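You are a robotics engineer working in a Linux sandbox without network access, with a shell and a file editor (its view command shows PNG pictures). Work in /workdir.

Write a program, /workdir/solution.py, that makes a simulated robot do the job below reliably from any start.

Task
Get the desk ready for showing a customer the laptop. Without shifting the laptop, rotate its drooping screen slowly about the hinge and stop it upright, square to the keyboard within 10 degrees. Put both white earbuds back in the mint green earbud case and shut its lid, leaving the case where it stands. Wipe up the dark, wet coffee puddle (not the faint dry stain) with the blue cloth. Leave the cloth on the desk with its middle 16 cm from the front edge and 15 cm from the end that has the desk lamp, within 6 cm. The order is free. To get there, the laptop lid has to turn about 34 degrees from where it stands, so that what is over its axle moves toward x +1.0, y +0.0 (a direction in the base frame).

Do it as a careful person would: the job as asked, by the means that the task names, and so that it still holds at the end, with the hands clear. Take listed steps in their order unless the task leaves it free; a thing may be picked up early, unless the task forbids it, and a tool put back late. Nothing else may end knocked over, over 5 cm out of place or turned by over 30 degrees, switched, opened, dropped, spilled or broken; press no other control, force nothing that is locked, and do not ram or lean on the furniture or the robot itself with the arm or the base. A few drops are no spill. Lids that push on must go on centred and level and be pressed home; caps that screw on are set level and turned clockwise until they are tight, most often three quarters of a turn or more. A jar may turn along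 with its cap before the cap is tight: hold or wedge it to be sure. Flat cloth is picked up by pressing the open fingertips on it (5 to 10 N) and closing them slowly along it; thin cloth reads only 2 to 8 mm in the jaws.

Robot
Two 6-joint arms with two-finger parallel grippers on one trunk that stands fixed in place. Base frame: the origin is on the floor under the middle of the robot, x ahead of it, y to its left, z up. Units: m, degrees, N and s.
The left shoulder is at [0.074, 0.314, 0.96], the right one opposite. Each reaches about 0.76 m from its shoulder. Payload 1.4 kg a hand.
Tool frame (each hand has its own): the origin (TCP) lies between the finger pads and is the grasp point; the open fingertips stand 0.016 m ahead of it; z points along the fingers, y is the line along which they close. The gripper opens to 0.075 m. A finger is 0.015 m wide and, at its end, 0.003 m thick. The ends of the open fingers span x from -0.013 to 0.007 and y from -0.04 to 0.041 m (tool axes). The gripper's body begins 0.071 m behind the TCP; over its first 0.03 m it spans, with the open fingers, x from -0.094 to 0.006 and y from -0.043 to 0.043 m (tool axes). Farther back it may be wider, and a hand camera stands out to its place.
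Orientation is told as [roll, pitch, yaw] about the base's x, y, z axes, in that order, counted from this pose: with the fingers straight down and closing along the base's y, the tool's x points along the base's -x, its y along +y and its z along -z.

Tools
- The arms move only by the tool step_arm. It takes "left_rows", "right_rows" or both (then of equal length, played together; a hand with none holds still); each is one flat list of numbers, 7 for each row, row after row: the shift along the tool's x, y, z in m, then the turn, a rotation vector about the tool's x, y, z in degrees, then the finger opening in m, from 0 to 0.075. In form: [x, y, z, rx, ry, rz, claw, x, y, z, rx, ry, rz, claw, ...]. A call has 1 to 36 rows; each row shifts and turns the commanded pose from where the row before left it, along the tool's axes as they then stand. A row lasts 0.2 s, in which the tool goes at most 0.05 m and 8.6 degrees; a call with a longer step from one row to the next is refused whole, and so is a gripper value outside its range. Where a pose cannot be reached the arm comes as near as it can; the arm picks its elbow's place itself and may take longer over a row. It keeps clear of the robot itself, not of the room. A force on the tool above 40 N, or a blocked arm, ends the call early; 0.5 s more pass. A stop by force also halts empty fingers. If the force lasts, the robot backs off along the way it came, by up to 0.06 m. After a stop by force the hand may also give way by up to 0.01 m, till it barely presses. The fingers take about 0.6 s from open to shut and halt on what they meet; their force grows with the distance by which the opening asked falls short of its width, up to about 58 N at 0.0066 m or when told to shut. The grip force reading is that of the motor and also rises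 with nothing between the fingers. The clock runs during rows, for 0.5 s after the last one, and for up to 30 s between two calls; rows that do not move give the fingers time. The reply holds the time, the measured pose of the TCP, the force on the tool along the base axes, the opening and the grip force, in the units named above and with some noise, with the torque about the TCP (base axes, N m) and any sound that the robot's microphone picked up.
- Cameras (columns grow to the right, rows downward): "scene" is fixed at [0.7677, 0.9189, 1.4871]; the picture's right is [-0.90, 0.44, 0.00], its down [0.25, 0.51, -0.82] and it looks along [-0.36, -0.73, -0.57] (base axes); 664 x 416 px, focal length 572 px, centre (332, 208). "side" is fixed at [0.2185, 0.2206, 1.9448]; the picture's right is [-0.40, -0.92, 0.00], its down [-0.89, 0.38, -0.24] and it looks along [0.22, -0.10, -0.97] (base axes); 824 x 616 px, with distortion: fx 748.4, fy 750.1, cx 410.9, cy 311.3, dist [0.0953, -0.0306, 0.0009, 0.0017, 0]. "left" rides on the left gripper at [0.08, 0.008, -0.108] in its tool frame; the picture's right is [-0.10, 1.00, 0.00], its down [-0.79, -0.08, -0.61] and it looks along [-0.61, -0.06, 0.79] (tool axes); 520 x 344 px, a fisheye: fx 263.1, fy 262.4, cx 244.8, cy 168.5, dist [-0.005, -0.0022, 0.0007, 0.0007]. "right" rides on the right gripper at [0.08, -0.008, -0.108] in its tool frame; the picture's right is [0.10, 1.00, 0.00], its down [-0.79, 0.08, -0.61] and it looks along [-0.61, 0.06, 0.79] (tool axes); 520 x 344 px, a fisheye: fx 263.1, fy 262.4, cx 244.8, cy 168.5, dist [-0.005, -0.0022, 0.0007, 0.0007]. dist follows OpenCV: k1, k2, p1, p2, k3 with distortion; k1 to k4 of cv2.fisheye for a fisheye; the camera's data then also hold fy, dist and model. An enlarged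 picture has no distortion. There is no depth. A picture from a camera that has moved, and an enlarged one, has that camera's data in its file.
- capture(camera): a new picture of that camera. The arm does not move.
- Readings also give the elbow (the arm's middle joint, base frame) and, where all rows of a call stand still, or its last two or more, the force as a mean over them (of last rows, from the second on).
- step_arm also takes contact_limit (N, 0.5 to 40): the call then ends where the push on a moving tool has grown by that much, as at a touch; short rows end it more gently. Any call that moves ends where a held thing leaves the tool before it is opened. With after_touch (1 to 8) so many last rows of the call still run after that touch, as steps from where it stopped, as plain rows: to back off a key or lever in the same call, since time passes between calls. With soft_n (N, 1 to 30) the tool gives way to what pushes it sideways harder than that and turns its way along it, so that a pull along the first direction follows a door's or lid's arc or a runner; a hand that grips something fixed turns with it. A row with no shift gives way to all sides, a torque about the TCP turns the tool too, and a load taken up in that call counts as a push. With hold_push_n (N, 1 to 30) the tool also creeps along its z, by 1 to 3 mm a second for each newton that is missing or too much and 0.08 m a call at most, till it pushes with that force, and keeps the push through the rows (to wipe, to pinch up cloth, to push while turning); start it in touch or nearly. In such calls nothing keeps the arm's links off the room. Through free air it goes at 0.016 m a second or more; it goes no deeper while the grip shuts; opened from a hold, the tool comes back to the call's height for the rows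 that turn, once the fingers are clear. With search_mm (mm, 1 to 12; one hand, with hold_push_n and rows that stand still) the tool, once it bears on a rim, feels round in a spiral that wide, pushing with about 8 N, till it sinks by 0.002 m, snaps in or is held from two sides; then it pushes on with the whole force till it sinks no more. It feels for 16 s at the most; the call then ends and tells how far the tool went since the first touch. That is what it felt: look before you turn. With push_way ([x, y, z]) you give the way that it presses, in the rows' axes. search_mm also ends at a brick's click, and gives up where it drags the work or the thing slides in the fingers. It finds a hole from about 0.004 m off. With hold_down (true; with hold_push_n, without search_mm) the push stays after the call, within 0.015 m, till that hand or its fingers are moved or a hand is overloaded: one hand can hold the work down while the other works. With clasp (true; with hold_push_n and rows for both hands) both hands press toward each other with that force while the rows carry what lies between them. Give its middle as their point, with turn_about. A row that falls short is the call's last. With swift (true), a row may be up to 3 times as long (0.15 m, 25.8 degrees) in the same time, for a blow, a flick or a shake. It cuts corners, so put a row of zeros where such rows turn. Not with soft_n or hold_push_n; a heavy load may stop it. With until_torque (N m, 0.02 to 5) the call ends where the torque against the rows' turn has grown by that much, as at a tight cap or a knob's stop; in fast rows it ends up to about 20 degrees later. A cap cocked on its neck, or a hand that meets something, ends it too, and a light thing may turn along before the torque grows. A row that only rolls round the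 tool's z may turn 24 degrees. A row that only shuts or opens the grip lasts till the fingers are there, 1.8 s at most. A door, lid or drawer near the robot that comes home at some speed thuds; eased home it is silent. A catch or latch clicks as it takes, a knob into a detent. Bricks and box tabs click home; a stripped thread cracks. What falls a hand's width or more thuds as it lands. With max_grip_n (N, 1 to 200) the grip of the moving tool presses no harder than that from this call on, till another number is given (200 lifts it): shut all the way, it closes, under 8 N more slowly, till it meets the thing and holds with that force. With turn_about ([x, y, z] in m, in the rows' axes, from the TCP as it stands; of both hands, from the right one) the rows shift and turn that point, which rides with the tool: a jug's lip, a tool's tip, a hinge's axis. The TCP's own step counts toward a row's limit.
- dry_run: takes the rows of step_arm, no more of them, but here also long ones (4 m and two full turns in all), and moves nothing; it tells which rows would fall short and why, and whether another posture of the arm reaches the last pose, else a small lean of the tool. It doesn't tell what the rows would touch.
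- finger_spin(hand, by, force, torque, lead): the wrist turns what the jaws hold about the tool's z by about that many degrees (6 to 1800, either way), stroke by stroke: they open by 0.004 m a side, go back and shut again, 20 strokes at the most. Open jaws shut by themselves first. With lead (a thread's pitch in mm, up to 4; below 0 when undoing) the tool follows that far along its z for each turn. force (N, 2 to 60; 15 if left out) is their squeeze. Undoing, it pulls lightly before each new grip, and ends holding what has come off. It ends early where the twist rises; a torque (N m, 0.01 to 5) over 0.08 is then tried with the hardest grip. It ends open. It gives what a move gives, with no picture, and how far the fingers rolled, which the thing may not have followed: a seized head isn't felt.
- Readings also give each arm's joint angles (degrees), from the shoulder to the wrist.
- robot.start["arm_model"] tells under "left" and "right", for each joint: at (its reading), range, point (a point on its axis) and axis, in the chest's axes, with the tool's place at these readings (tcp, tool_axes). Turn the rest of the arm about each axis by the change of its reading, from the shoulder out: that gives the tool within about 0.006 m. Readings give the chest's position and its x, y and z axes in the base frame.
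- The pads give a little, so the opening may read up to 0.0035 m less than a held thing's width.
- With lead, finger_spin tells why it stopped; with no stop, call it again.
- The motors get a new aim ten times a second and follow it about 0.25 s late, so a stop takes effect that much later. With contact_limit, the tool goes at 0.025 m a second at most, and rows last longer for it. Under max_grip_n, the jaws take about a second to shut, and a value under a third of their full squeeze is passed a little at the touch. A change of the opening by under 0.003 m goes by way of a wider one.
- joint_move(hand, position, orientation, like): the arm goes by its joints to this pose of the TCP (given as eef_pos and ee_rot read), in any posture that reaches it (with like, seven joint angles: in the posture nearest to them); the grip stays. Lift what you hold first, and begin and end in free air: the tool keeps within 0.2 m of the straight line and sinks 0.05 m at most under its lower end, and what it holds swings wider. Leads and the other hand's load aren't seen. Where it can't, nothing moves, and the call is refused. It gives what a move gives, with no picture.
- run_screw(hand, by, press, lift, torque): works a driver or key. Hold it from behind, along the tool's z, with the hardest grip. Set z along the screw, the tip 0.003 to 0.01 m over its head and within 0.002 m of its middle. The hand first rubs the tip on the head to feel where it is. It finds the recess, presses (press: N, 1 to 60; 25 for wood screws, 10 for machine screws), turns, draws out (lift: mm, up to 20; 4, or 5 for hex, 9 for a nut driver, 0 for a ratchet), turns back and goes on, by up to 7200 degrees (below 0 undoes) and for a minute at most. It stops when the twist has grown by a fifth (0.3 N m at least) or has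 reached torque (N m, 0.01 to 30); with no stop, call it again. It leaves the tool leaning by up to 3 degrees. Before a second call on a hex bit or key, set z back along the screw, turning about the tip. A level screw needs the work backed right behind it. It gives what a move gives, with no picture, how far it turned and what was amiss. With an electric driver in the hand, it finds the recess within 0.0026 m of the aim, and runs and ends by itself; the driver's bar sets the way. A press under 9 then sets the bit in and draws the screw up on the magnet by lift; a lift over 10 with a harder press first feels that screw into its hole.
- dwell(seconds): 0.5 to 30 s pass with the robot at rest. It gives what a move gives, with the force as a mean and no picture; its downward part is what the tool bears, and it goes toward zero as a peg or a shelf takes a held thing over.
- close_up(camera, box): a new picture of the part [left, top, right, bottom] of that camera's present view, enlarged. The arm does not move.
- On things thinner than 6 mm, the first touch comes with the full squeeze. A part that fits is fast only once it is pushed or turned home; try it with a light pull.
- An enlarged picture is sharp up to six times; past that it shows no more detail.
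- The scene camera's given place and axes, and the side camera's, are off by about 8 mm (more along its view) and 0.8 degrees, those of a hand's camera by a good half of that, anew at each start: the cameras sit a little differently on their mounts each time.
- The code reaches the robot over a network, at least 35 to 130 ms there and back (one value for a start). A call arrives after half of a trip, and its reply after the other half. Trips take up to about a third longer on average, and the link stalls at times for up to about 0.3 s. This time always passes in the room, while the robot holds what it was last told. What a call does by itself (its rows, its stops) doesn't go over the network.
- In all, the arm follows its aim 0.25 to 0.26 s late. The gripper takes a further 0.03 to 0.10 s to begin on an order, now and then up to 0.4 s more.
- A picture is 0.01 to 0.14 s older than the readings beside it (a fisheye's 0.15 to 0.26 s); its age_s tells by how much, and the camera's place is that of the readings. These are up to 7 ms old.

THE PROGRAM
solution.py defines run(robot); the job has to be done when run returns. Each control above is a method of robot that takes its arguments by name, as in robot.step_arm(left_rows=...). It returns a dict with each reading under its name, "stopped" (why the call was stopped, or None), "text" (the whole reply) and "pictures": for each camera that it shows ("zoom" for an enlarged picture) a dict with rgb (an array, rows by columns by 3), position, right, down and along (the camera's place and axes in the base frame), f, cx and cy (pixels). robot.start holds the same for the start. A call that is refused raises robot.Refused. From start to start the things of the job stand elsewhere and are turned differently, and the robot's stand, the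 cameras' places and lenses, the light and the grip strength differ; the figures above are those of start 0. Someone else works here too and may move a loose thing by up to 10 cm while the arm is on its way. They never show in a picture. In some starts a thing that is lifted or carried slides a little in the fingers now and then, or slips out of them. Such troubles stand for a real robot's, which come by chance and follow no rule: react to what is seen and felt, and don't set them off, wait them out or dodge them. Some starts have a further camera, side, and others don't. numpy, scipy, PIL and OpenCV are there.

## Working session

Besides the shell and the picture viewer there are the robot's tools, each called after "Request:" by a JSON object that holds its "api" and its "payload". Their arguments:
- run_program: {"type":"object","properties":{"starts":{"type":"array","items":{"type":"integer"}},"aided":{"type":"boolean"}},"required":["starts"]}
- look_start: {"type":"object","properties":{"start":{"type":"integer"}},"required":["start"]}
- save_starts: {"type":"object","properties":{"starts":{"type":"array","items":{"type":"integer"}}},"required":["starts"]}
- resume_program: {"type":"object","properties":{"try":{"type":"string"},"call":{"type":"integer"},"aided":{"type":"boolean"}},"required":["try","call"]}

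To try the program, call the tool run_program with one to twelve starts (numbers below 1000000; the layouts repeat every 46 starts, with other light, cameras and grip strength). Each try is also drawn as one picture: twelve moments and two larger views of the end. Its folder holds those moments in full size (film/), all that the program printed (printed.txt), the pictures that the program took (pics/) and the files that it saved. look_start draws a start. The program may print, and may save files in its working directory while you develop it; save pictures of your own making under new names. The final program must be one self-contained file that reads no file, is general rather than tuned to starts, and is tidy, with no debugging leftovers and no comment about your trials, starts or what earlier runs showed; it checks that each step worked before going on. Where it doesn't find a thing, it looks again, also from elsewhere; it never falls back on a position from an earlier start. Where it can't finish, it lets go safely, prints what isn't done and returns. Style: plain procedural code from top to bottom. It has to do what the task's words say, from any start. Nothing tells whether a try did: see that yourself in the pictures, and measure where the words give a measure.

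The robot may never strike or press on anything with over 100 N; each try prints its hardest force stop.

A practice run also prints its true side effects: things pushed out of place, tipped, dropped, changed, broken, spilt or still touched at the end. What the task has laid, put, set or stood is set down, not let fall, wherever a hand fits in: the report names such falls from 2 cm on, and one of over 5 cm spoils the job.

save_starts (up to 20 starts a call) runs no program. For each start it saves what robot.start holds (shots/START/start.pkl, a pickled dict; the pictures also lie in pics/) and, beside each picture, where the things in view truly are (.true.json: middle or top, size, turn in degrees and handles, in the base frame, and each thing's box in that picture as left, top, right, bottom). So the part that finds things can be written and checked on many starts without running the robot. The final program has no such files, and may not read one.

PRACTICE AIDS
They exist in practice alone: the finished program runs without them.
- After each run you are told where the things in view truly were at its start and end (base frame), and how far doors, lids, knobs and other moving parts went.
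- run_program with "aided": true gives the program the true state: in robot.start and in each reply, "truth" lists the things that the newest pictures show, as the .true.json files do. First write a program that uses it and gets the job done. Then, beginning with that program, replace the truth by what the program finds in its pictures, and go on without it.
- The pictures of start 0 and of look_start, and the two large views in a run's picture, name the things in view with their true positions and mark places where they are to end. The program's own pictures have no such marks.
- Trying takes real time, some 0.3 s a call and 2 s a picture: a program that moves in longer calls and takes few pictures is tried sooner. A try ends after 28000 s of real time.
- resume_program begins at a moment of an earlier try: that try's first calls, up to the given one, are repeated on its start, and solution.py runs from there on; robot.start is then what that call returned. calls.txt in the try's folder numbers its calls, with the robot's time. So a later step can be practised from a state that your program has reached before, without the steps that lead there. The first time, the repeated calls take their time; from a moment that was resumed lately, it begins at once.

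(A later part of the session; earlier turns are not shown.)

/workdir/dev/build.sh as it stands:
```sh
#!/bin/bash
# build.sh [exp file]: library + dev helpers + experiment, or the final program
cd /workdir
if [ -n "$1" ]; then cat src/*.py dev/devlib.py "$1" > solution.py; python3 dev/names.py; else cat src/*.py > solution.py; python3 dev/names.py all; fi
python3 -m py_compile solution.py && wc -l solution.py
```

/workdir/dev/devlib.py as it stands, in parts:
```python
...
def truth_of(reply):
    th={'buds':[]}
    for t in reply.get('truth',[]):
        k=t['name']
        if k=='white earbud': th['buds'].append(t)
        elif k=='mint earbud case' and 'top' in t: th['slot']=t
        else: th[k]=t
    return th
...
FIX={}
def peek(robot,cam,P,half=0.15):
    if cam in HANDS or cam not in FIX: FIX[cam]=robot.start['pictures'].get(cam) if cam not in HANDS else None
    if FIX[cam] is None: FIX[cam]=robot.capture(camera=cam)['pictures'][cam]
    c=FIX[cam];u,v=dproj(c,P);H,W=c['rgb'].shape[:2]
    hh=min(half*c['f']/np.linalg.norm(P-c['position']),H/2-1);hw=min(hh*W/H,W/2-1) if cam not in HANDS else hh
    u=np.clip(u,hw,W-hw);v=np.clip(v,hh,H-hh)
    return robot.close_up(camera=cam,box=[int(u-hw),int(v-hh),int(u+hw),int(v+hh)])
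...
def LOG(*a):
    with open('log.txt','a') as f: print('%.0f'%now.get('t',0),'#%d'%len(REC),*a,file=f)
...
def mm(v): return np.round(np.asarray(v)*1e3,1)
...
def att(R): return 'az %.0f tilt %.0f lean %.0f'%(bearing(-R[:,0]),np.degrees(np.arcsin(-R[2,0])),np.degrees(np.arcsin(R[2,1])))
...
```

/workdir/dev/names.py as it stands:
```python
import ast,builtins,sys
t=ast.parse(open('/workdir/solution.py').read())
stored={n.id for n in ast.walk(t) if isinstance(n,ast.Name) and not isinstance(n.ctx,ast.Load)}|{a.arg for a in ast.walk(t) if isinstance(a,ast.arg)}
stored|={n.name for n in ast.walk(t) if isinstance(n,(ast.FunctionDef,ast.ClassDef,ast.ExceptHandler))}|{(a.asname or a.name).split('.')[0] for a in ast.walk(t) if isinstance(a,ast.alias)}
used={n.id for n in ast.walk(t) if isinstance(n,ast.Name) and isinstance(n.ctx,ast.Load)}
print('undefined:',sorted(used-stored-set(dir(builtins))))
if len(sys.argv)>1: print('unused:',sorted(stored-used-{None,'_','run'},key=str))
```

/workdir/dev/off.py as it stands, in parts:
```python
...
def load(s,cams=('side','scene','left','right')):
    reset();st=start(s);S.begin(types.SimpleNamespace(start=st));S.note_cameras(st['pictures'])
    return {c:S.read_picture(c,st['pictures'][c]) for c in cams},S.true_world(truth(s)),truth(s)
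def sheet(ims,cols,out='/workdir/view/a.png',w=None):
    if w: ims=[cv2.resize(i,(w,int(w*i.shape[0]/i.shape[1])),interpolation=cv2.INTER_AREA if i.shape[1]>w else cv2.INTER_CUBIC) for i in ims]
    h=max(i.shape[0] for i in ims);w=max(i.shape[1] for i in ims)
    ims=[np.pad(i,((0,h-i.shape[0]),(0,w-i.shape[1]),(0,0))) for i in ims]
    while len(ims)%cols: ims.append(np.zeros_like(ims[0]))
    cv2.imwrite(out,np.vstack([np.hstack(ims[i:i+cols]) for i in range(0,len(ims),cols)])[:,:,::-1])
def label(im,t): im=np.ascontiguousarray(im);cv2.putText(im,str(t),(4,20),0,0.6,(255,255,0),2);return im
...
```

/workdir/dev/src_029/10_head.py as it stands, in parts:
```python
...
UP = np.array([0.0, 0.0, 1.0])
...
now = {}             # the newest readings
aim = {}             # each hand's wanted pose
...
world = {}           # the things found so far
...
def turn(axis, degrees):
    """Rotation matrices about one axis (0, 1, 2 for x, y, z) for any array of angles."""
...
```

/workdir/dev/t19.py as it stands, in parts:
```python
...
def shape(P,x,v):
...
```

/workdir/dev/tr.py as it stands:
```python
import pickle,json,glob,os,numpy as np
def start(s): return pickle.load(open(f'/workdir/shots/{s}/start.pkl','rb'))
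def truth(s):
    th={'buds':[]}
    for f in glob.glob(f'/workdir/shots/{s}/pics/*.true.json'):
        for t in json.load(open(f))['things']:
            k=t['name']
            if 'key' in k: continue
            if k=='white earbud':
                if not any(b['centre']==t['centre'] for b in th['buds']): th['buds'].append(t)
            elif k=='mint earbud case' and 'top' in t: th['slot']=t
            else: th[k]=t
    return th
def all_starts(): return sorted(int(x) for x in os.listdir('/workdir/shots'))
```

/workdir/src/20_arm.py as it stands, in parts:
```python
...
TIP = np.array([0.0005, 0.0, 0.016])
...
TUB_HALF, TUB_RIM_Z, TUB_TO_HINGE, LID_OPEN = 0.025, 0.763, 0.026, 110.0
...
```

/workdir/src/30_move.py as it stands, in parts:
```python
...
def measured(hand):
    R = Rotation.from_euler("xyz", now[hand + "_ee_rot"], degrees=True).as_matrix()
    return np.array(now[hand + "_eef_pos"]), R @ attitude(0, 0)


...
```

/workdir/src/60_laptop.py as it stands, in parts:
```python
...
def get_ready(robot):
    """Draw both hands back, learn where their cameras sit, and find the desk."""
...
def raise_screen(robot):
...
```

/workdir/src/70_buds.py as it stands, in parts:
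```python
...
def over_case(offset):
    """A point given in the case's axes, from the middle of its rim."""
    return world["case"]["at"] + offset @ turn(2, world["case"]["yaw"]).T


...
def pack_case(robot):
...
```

```bash
cd /workdir; cat runs/030_*/printed.txt; ls runs/030_start4628/pics | grep png | tr '\n' ' '; ls runs/030_start4628/film; cat runs/030_start4628/pics/$(ls runs/030_start4628/pics | grep zoom.json | head -1)
```

```text
000_left.png 000_right.png 000_scene.png 000_side.png 002_left.png 005_right.png 006_side.png 007_scene.png 011_left.png 024_left.png 027_side.png 028_side.png 029_side.png 032_zoom.png 035_side.png 039_zoom.png 041_zoom.png 045_zoom.png 051_zoom.png 053_zoom.png 072_zoom.png 075_side.png 078_zoom.png 080_zoom.png 085_zoom.png 089_zoom.png 094_zoom.png 096_zoom.png 108_zoom.png 110_zoom.png 131_zoom.png 133_side.png 134_side.png 138_left.png 162_side.png 163_zoom.png 176_side.png 177_side.png 178_zoom.png 00_0s.png
01_11s.png
02_34s.png
03_65s.png
04_86s.png
05_102s.png
06_129s.png
07_152s.png
08_180s.png
09_232s.png
10_276s.png
11_314s.png
{"position": [0.2413, 0.0423, 0.942], "right": [0.3948, 0.9187, -0.0016], "down": [0.6753, -0.289, 0.6786], "along": [0.623, -0.2691, -0.7345], "f": 592.5, "cx": 256.2, "cy": 425.1, "age_s": 0.228}
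```

```bash
cd /workdir/dev; cat > fin.py <<'EOF'
from off import *
import json
# fin.py RUNPREFIX [w] [starts]: for clean builds: case before shutting, case after, last zoom (puddle place)
ims=[]
for d in sorted(glob.glob(f'/workdir/runs/{sys.argv[1]}_start*')):
    n=d.split('start')[-1]
    if len(sys.argv)>3 and n not in sys.argv[3:]: continue
    z=sorted(glob.glob(d+'/pics/*_zoom.png'));hand=[f for f in z if json.load(open(f[:-3]+'json'))['position'][2]<1.25]
    for f in (hand[-3],hand[-1],z[-1]):
        im=cv2.imread(f)[:,:,::-1];h,w=im.shape[:2];im=im[:,(w-h)//2:(w+h)//2]
        ims.append(label(cv2.resize(im,(300,300),interpolation=cv2.INTER_AREA),n+' '+f.split('/')[-1][:3]))
sheet(ims,6,w=int(sys.argv[2]) if len(sys.argv)>2 else 240)
EOF
python3 fin.py 030 250
```

```text
(no output)
```

View /workdir/view/a.png

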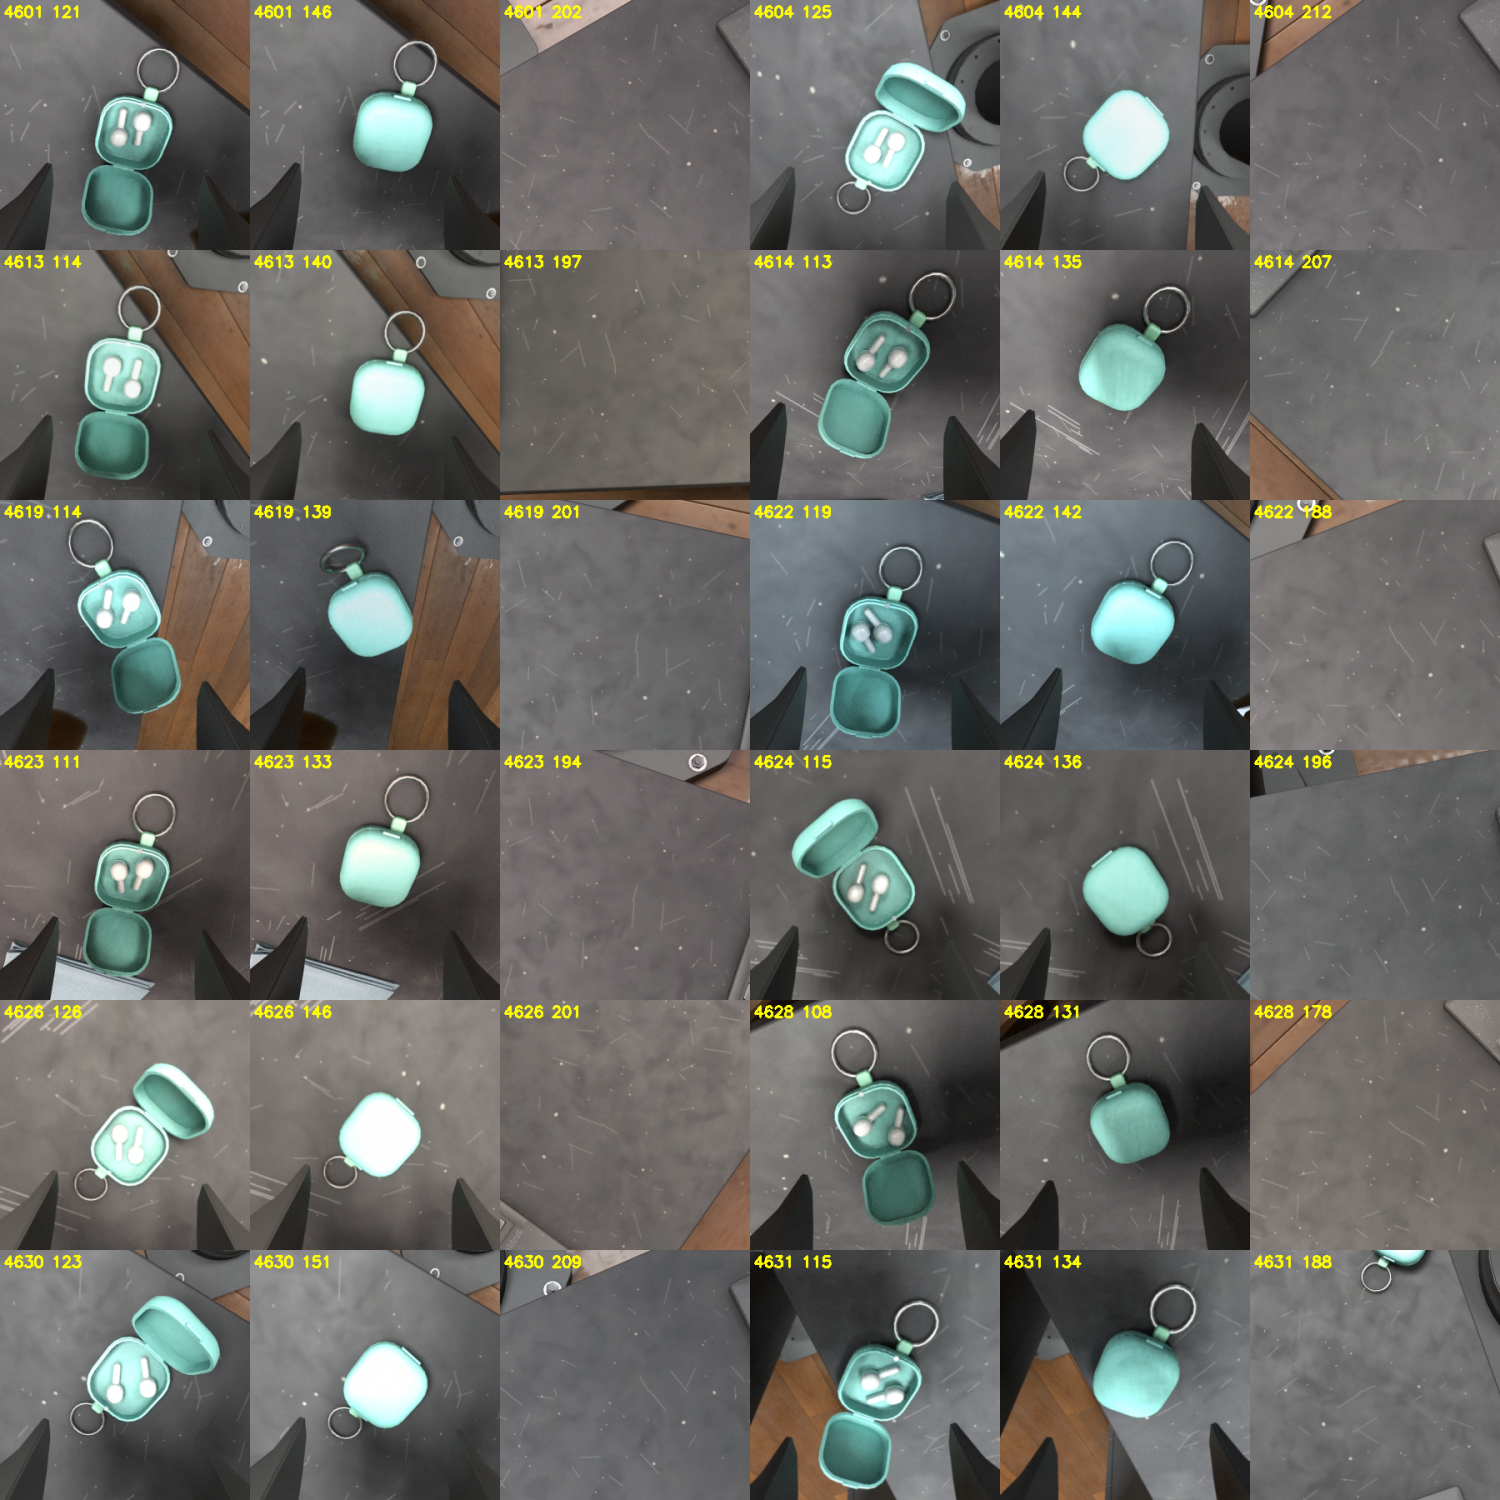

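```bash
cd /workdir; d=runs/030_start4619; ls $d/pics | grep png | tr '\n' ' '; ls $d/film; sed -n 85,112p $d/calls.txt | cut -c1-150; cd dev; python3 - <<'EOF'
from off import *
d='/workdir/runs/030_start4619/pics/'
fs=sorted(glob.glob(d+'*.png'))
k=[i for i,f in enumerate(fs) if '114_zoom' in f][0]
sheet([label(cv2.imread(f)[:,:,::-1],f[-13:]) for f in fs[k:k+4]+fs[-2:-1]],3,w=500)
EOF
```

```text
000_left.png 000_right.png 000_scene.png 000_side.png 002_left.png 005_right.png 006_side.png 007_scene.png 011_left.png 024_left.png 026_side.png 027_side.png 028_side.png 032_zoom.png 035_side.png 038_zoom.png 040_zoom.png 045_zoom.png 050_zoom.png 054_zoom.png 060_zoom.png 062_zoom.png 074_zoom.png 077_side.png 080_zoom.png 082_zoom.png 085_zoom.png 090_zoom.png 095_zoom.png 097_zoom.png 114_zoom.png 119_zoom.png 139_zoom.png 141_right.png 144_side.png 145_side.png 148_right.png 158_side.png 159_side.png 160_zoom.png 163_right.png 186_side.png 187_zoom.png 199_side.png 200_side.png 201_zoom.png 00_0s.png
01_11s.png
02_44s.png
03_65s.png
04_95s.png
05_119s.png
06_150s.png
07_177s.png
08_225s.png
09_271s.png
10_343s.png
11_385s.png
85 175.5 s step_arm
86 177.1 s step_arm
87 179.3 s step_arm
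88 187.3 s step_arm
89 194.3 s step_arm
90 194.4 s close_up
91 201.7 s step_arm
92 209.6 s step_arm
93 210.9 s step_arm
94 211.0 s close_up
95 213.0 s step_arm
96 214.6 s step_arm
97 215.6 s step_arm
98 216.6 s step_arm
99 218.3 s step_arm
100 219.7 s step_arm
101 221.1 s step_arm
102 222.5 s step_arm
103 223.9 s step_arm
104 225.2 s step_arm
105 226.6 s step_arm
106 227.8 s step_arm
107 230.2 s step_arm
108 238.1 s step_arm
109 239.7 s step_arm
110 246.7 s step_arm
111 246.8 s close_up
112 248.6 s step_arm
```

View /workdir/view/a.png

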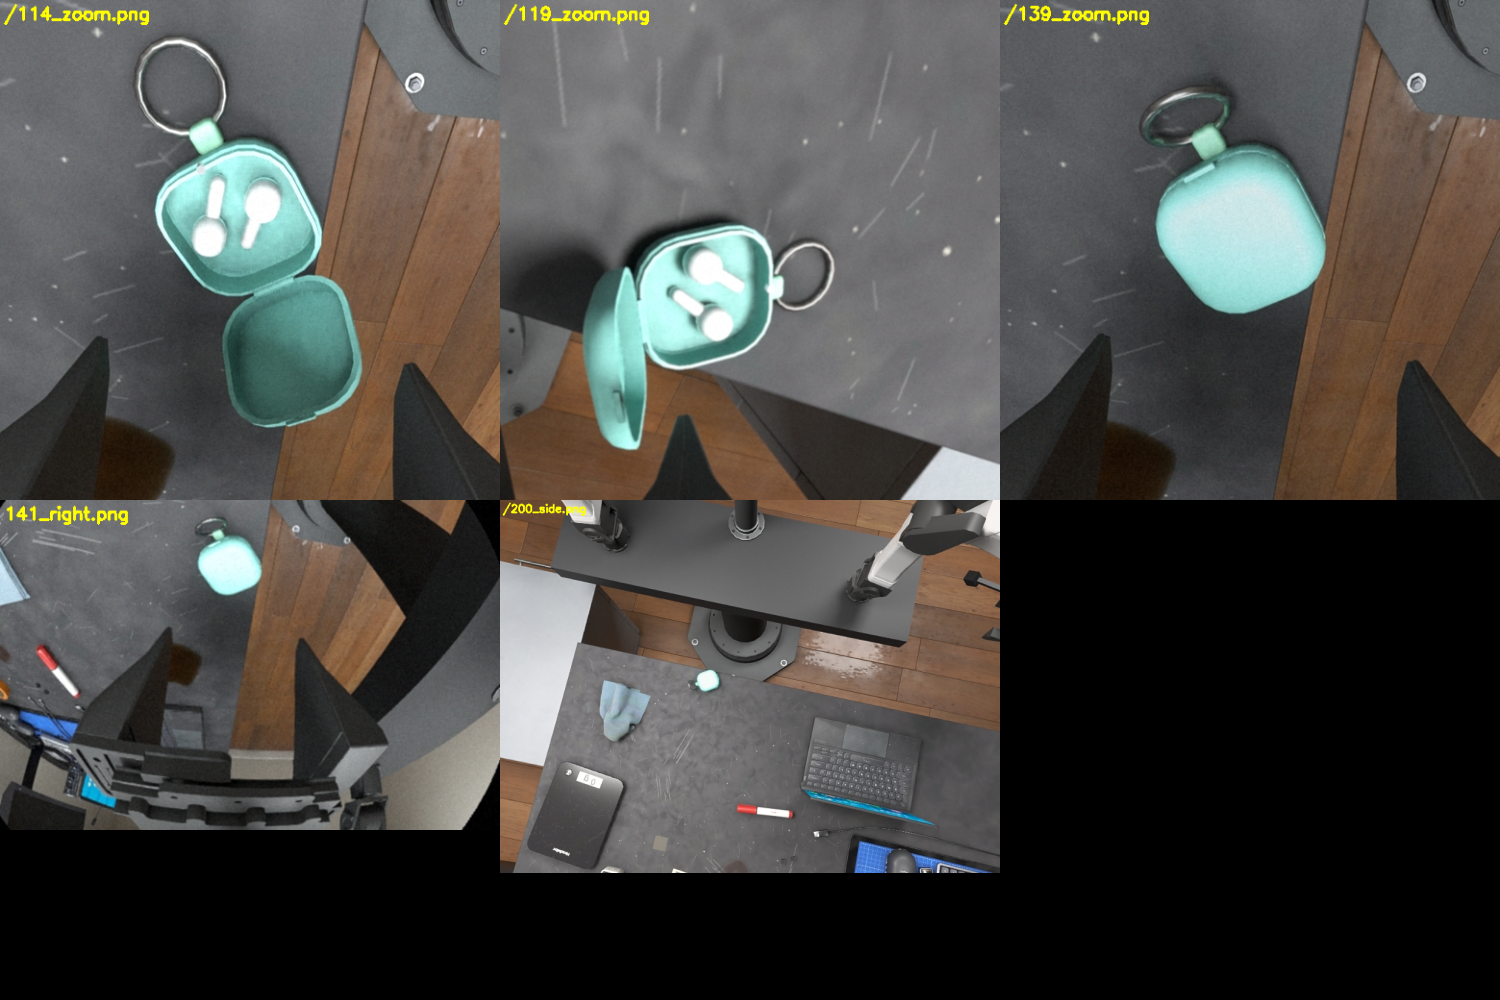

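View /workdir/runs/030_start4619/film/08_225s.png

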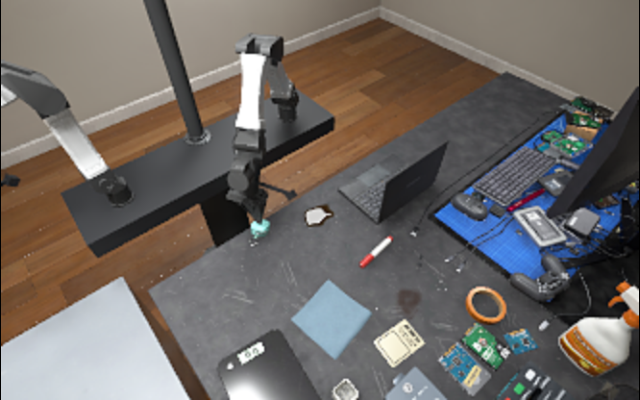

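```bash
cd /workdir; cat dev/e_lid.py | head -60; ls dev/*.py | tr '\n' ' '
```

```text
def run(robot):
    begin(robot);th=truth_of(robot.start);world.update(true_world(th));C=world['case']
    hinge=C['at']+heading(C['yaw'])*TUB_TO_HINGE;fw=-heading(C['yaw'])
    path=np.array([(-0.045,0.028),(-0.025,0.032),(-0.012,0.038),(0.0,0.041),(0.012,0.04),(0.024,0.034),(0.031,0.022),(0.034,0.01)])
    tip=hinge+path[:,:1]*fw+path[:,1:]*UP
    best=None
    for h in HANDS:
        az,tilt,lean=grid(C['yaw']+np.arange(0,360,15),np.arange(-25,41,5),np.arange(-20,21,5));R=attitude(az,tilt,lean)
        p=tip[:,None]-apply(R,[0.0005,0,0.016])
        ok=(solve_joints(h,p,R)[1].min(0)>3)&(clearance(h,p[0],R,0.0,('lid',))>0.005)&(clearance(h,p[-1],R,0.0,('lid','tub'))>0.005)
        fing=placed(hand_balls(0)[0],p[0],R)-tip[0]
        over=((fing@fw+hand_balls(0)[0][:,3])*(fing[...,2]<0.025)*(fing[...,2]>0.008)).max(-1)
        cost=np.where(ok,over*200+(1+R[:,2,2])*2,99);k=cost.argmin()
        if best is None or cost[k]<best[0]: best=(cost[k],h,p[:,k],R[k],az[k]-C['yaw'],tilt[k],lean[k],over[k])
    _,h,p,R=best[:4];print(h,best[0],best[4:])
    park(robot,HANDS[h=='left'])
    def look(tag):
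        r=peek(robot,'scene',hinge+0.015*UP,0.06);t=truth_of(r).get('mint earbud case lid',{})
        e=measured(h)[0]+measured(h)[1]@[0.0005,0,0.016]-hinge
        print(tag,'tip f,h %.1f %.1f'%(e@fw*1e3,e[2]*1e3),'err',(measured(h)[0]-aim[h][0])*1e3,'lid',t.get('now'),'moved',(np.array(t.get('pivot',hinge))-hinge)*1e3,*[l for l in now['text'].split('\n') if 'sound' in l or 'click' in l])
    travel(robot,h,p[0]+0.035*UP-0.005*fw,R,0.0,room=0.02);print((measured(h)[0]-aim[h][0])*1e3)
    slide(robot,h,p[0],step=0.008);print((measured(h)[0]-aim[h][0])*1e3);settle(robot,h);look(0)
        slide(robot,h,p[i],step=0.004);look(i)
    slide(robot,h,p[-1],force=-3*UP,rest=2);look('press')
    slide(robot,h,p[-1]+0.04*UP,step=0.008);look('up')
dev/base0.py dev/cam.py dev/col1.py dev/devlib.py dev/e_b.py dev/e_c.py dev/e_cloth.py dev/e_d.py dev/e_f.py dev/e_fric.py dev/e_hard.py dev/e_lid.py dev/e_look.py dev/e_m.py dev/e_n.py dev/e_tmp.py dev/ed.py dev/ends.py dev/fake.py dev/feas.py dev/fin.py dev/final_030.py dev/fr1.py dev/kin0.py dev/lay.py dev/names.py dev/o1.py dev/o2.py dev/off.py dev/reg1.py dev/sheet.py dev/show.py dev/summ.py dev/t1.py dev/t10.py dev/t11.py dev/t12.py dev/t13.py dev/t14.py dev/t15.py dev/t16.py dev/t17.py dev/t18.py dev/t19.py dev/t2.py dev/t20.py dev/t21.py dev/t22.py dev/t23.py dev/t24.py dev/t25.py dev/t26.py dev/t27.py dev/t28.py dev/t29.py dev/t3.py dev/t4.py dev/t5.py dev/t6.py dev/t7.py dev/t8.py dev/t9.py dev/tidy1.py dev/tile.py dev/tr.py 
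```

```bash
cd /workdir; cat > dev/e_lid2.py <<'EOF'
def run(robot):
    raw=robot
    s0=slide
    def note(tag,h):
        r=peek(raw,'scene',world['case']['at']+0.01*UP,0.06);th=truth_of(r)
        l=th.get('mint earbud case lid');ring=th.get('earbud case ring',{}).get('now')
        if l is None:
            r=peek(raw,'side',world['case']['at']+0.01*UP,0.06);th=truth_of(r);l=th.get('mint earbud case lid');ring=th.get('earbud case ring',{}).get('now')
        c=world['case'];e=(measured(h)[0]+measured(h)[1]@TIP-over_case(np.array([TUB_TO_HINGE,0,0])))@turn(2,c['yaw'])
        if l and 'p0' not in FIX: FIX['p0']=np.array(l['pivot'])
        LOG(tag,'tip',mm(e*[-1,1,1]),'lid',l and l['now'],'pivot',l and mm((l['pivot']-FIX['p0'])@turn(2,c['yaw'])*[-1,1,1]),'ring',ring,*[x for x in now['text'].split('\n') if 'heard' in x])
    def s1(ro,h,p,*a,**k):
        s0(ro,h,p,*a,**k)
        if sys._getframe(1).f_code.co_name=='shut_lid':
            if 'p0' not in FIX: LOG(h,att(aim[h][1]),'case yaw %.0f'%world['case']['yaw'])
            note('s',h)
    import sys
    globals()['slide']=s1
    get_ready(robot);raise_screen(robot);pack_case(robot)
EOF
dev/build.sh dev/e_lid2.py
```

```text
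undefined: []
1935 solution.py
```

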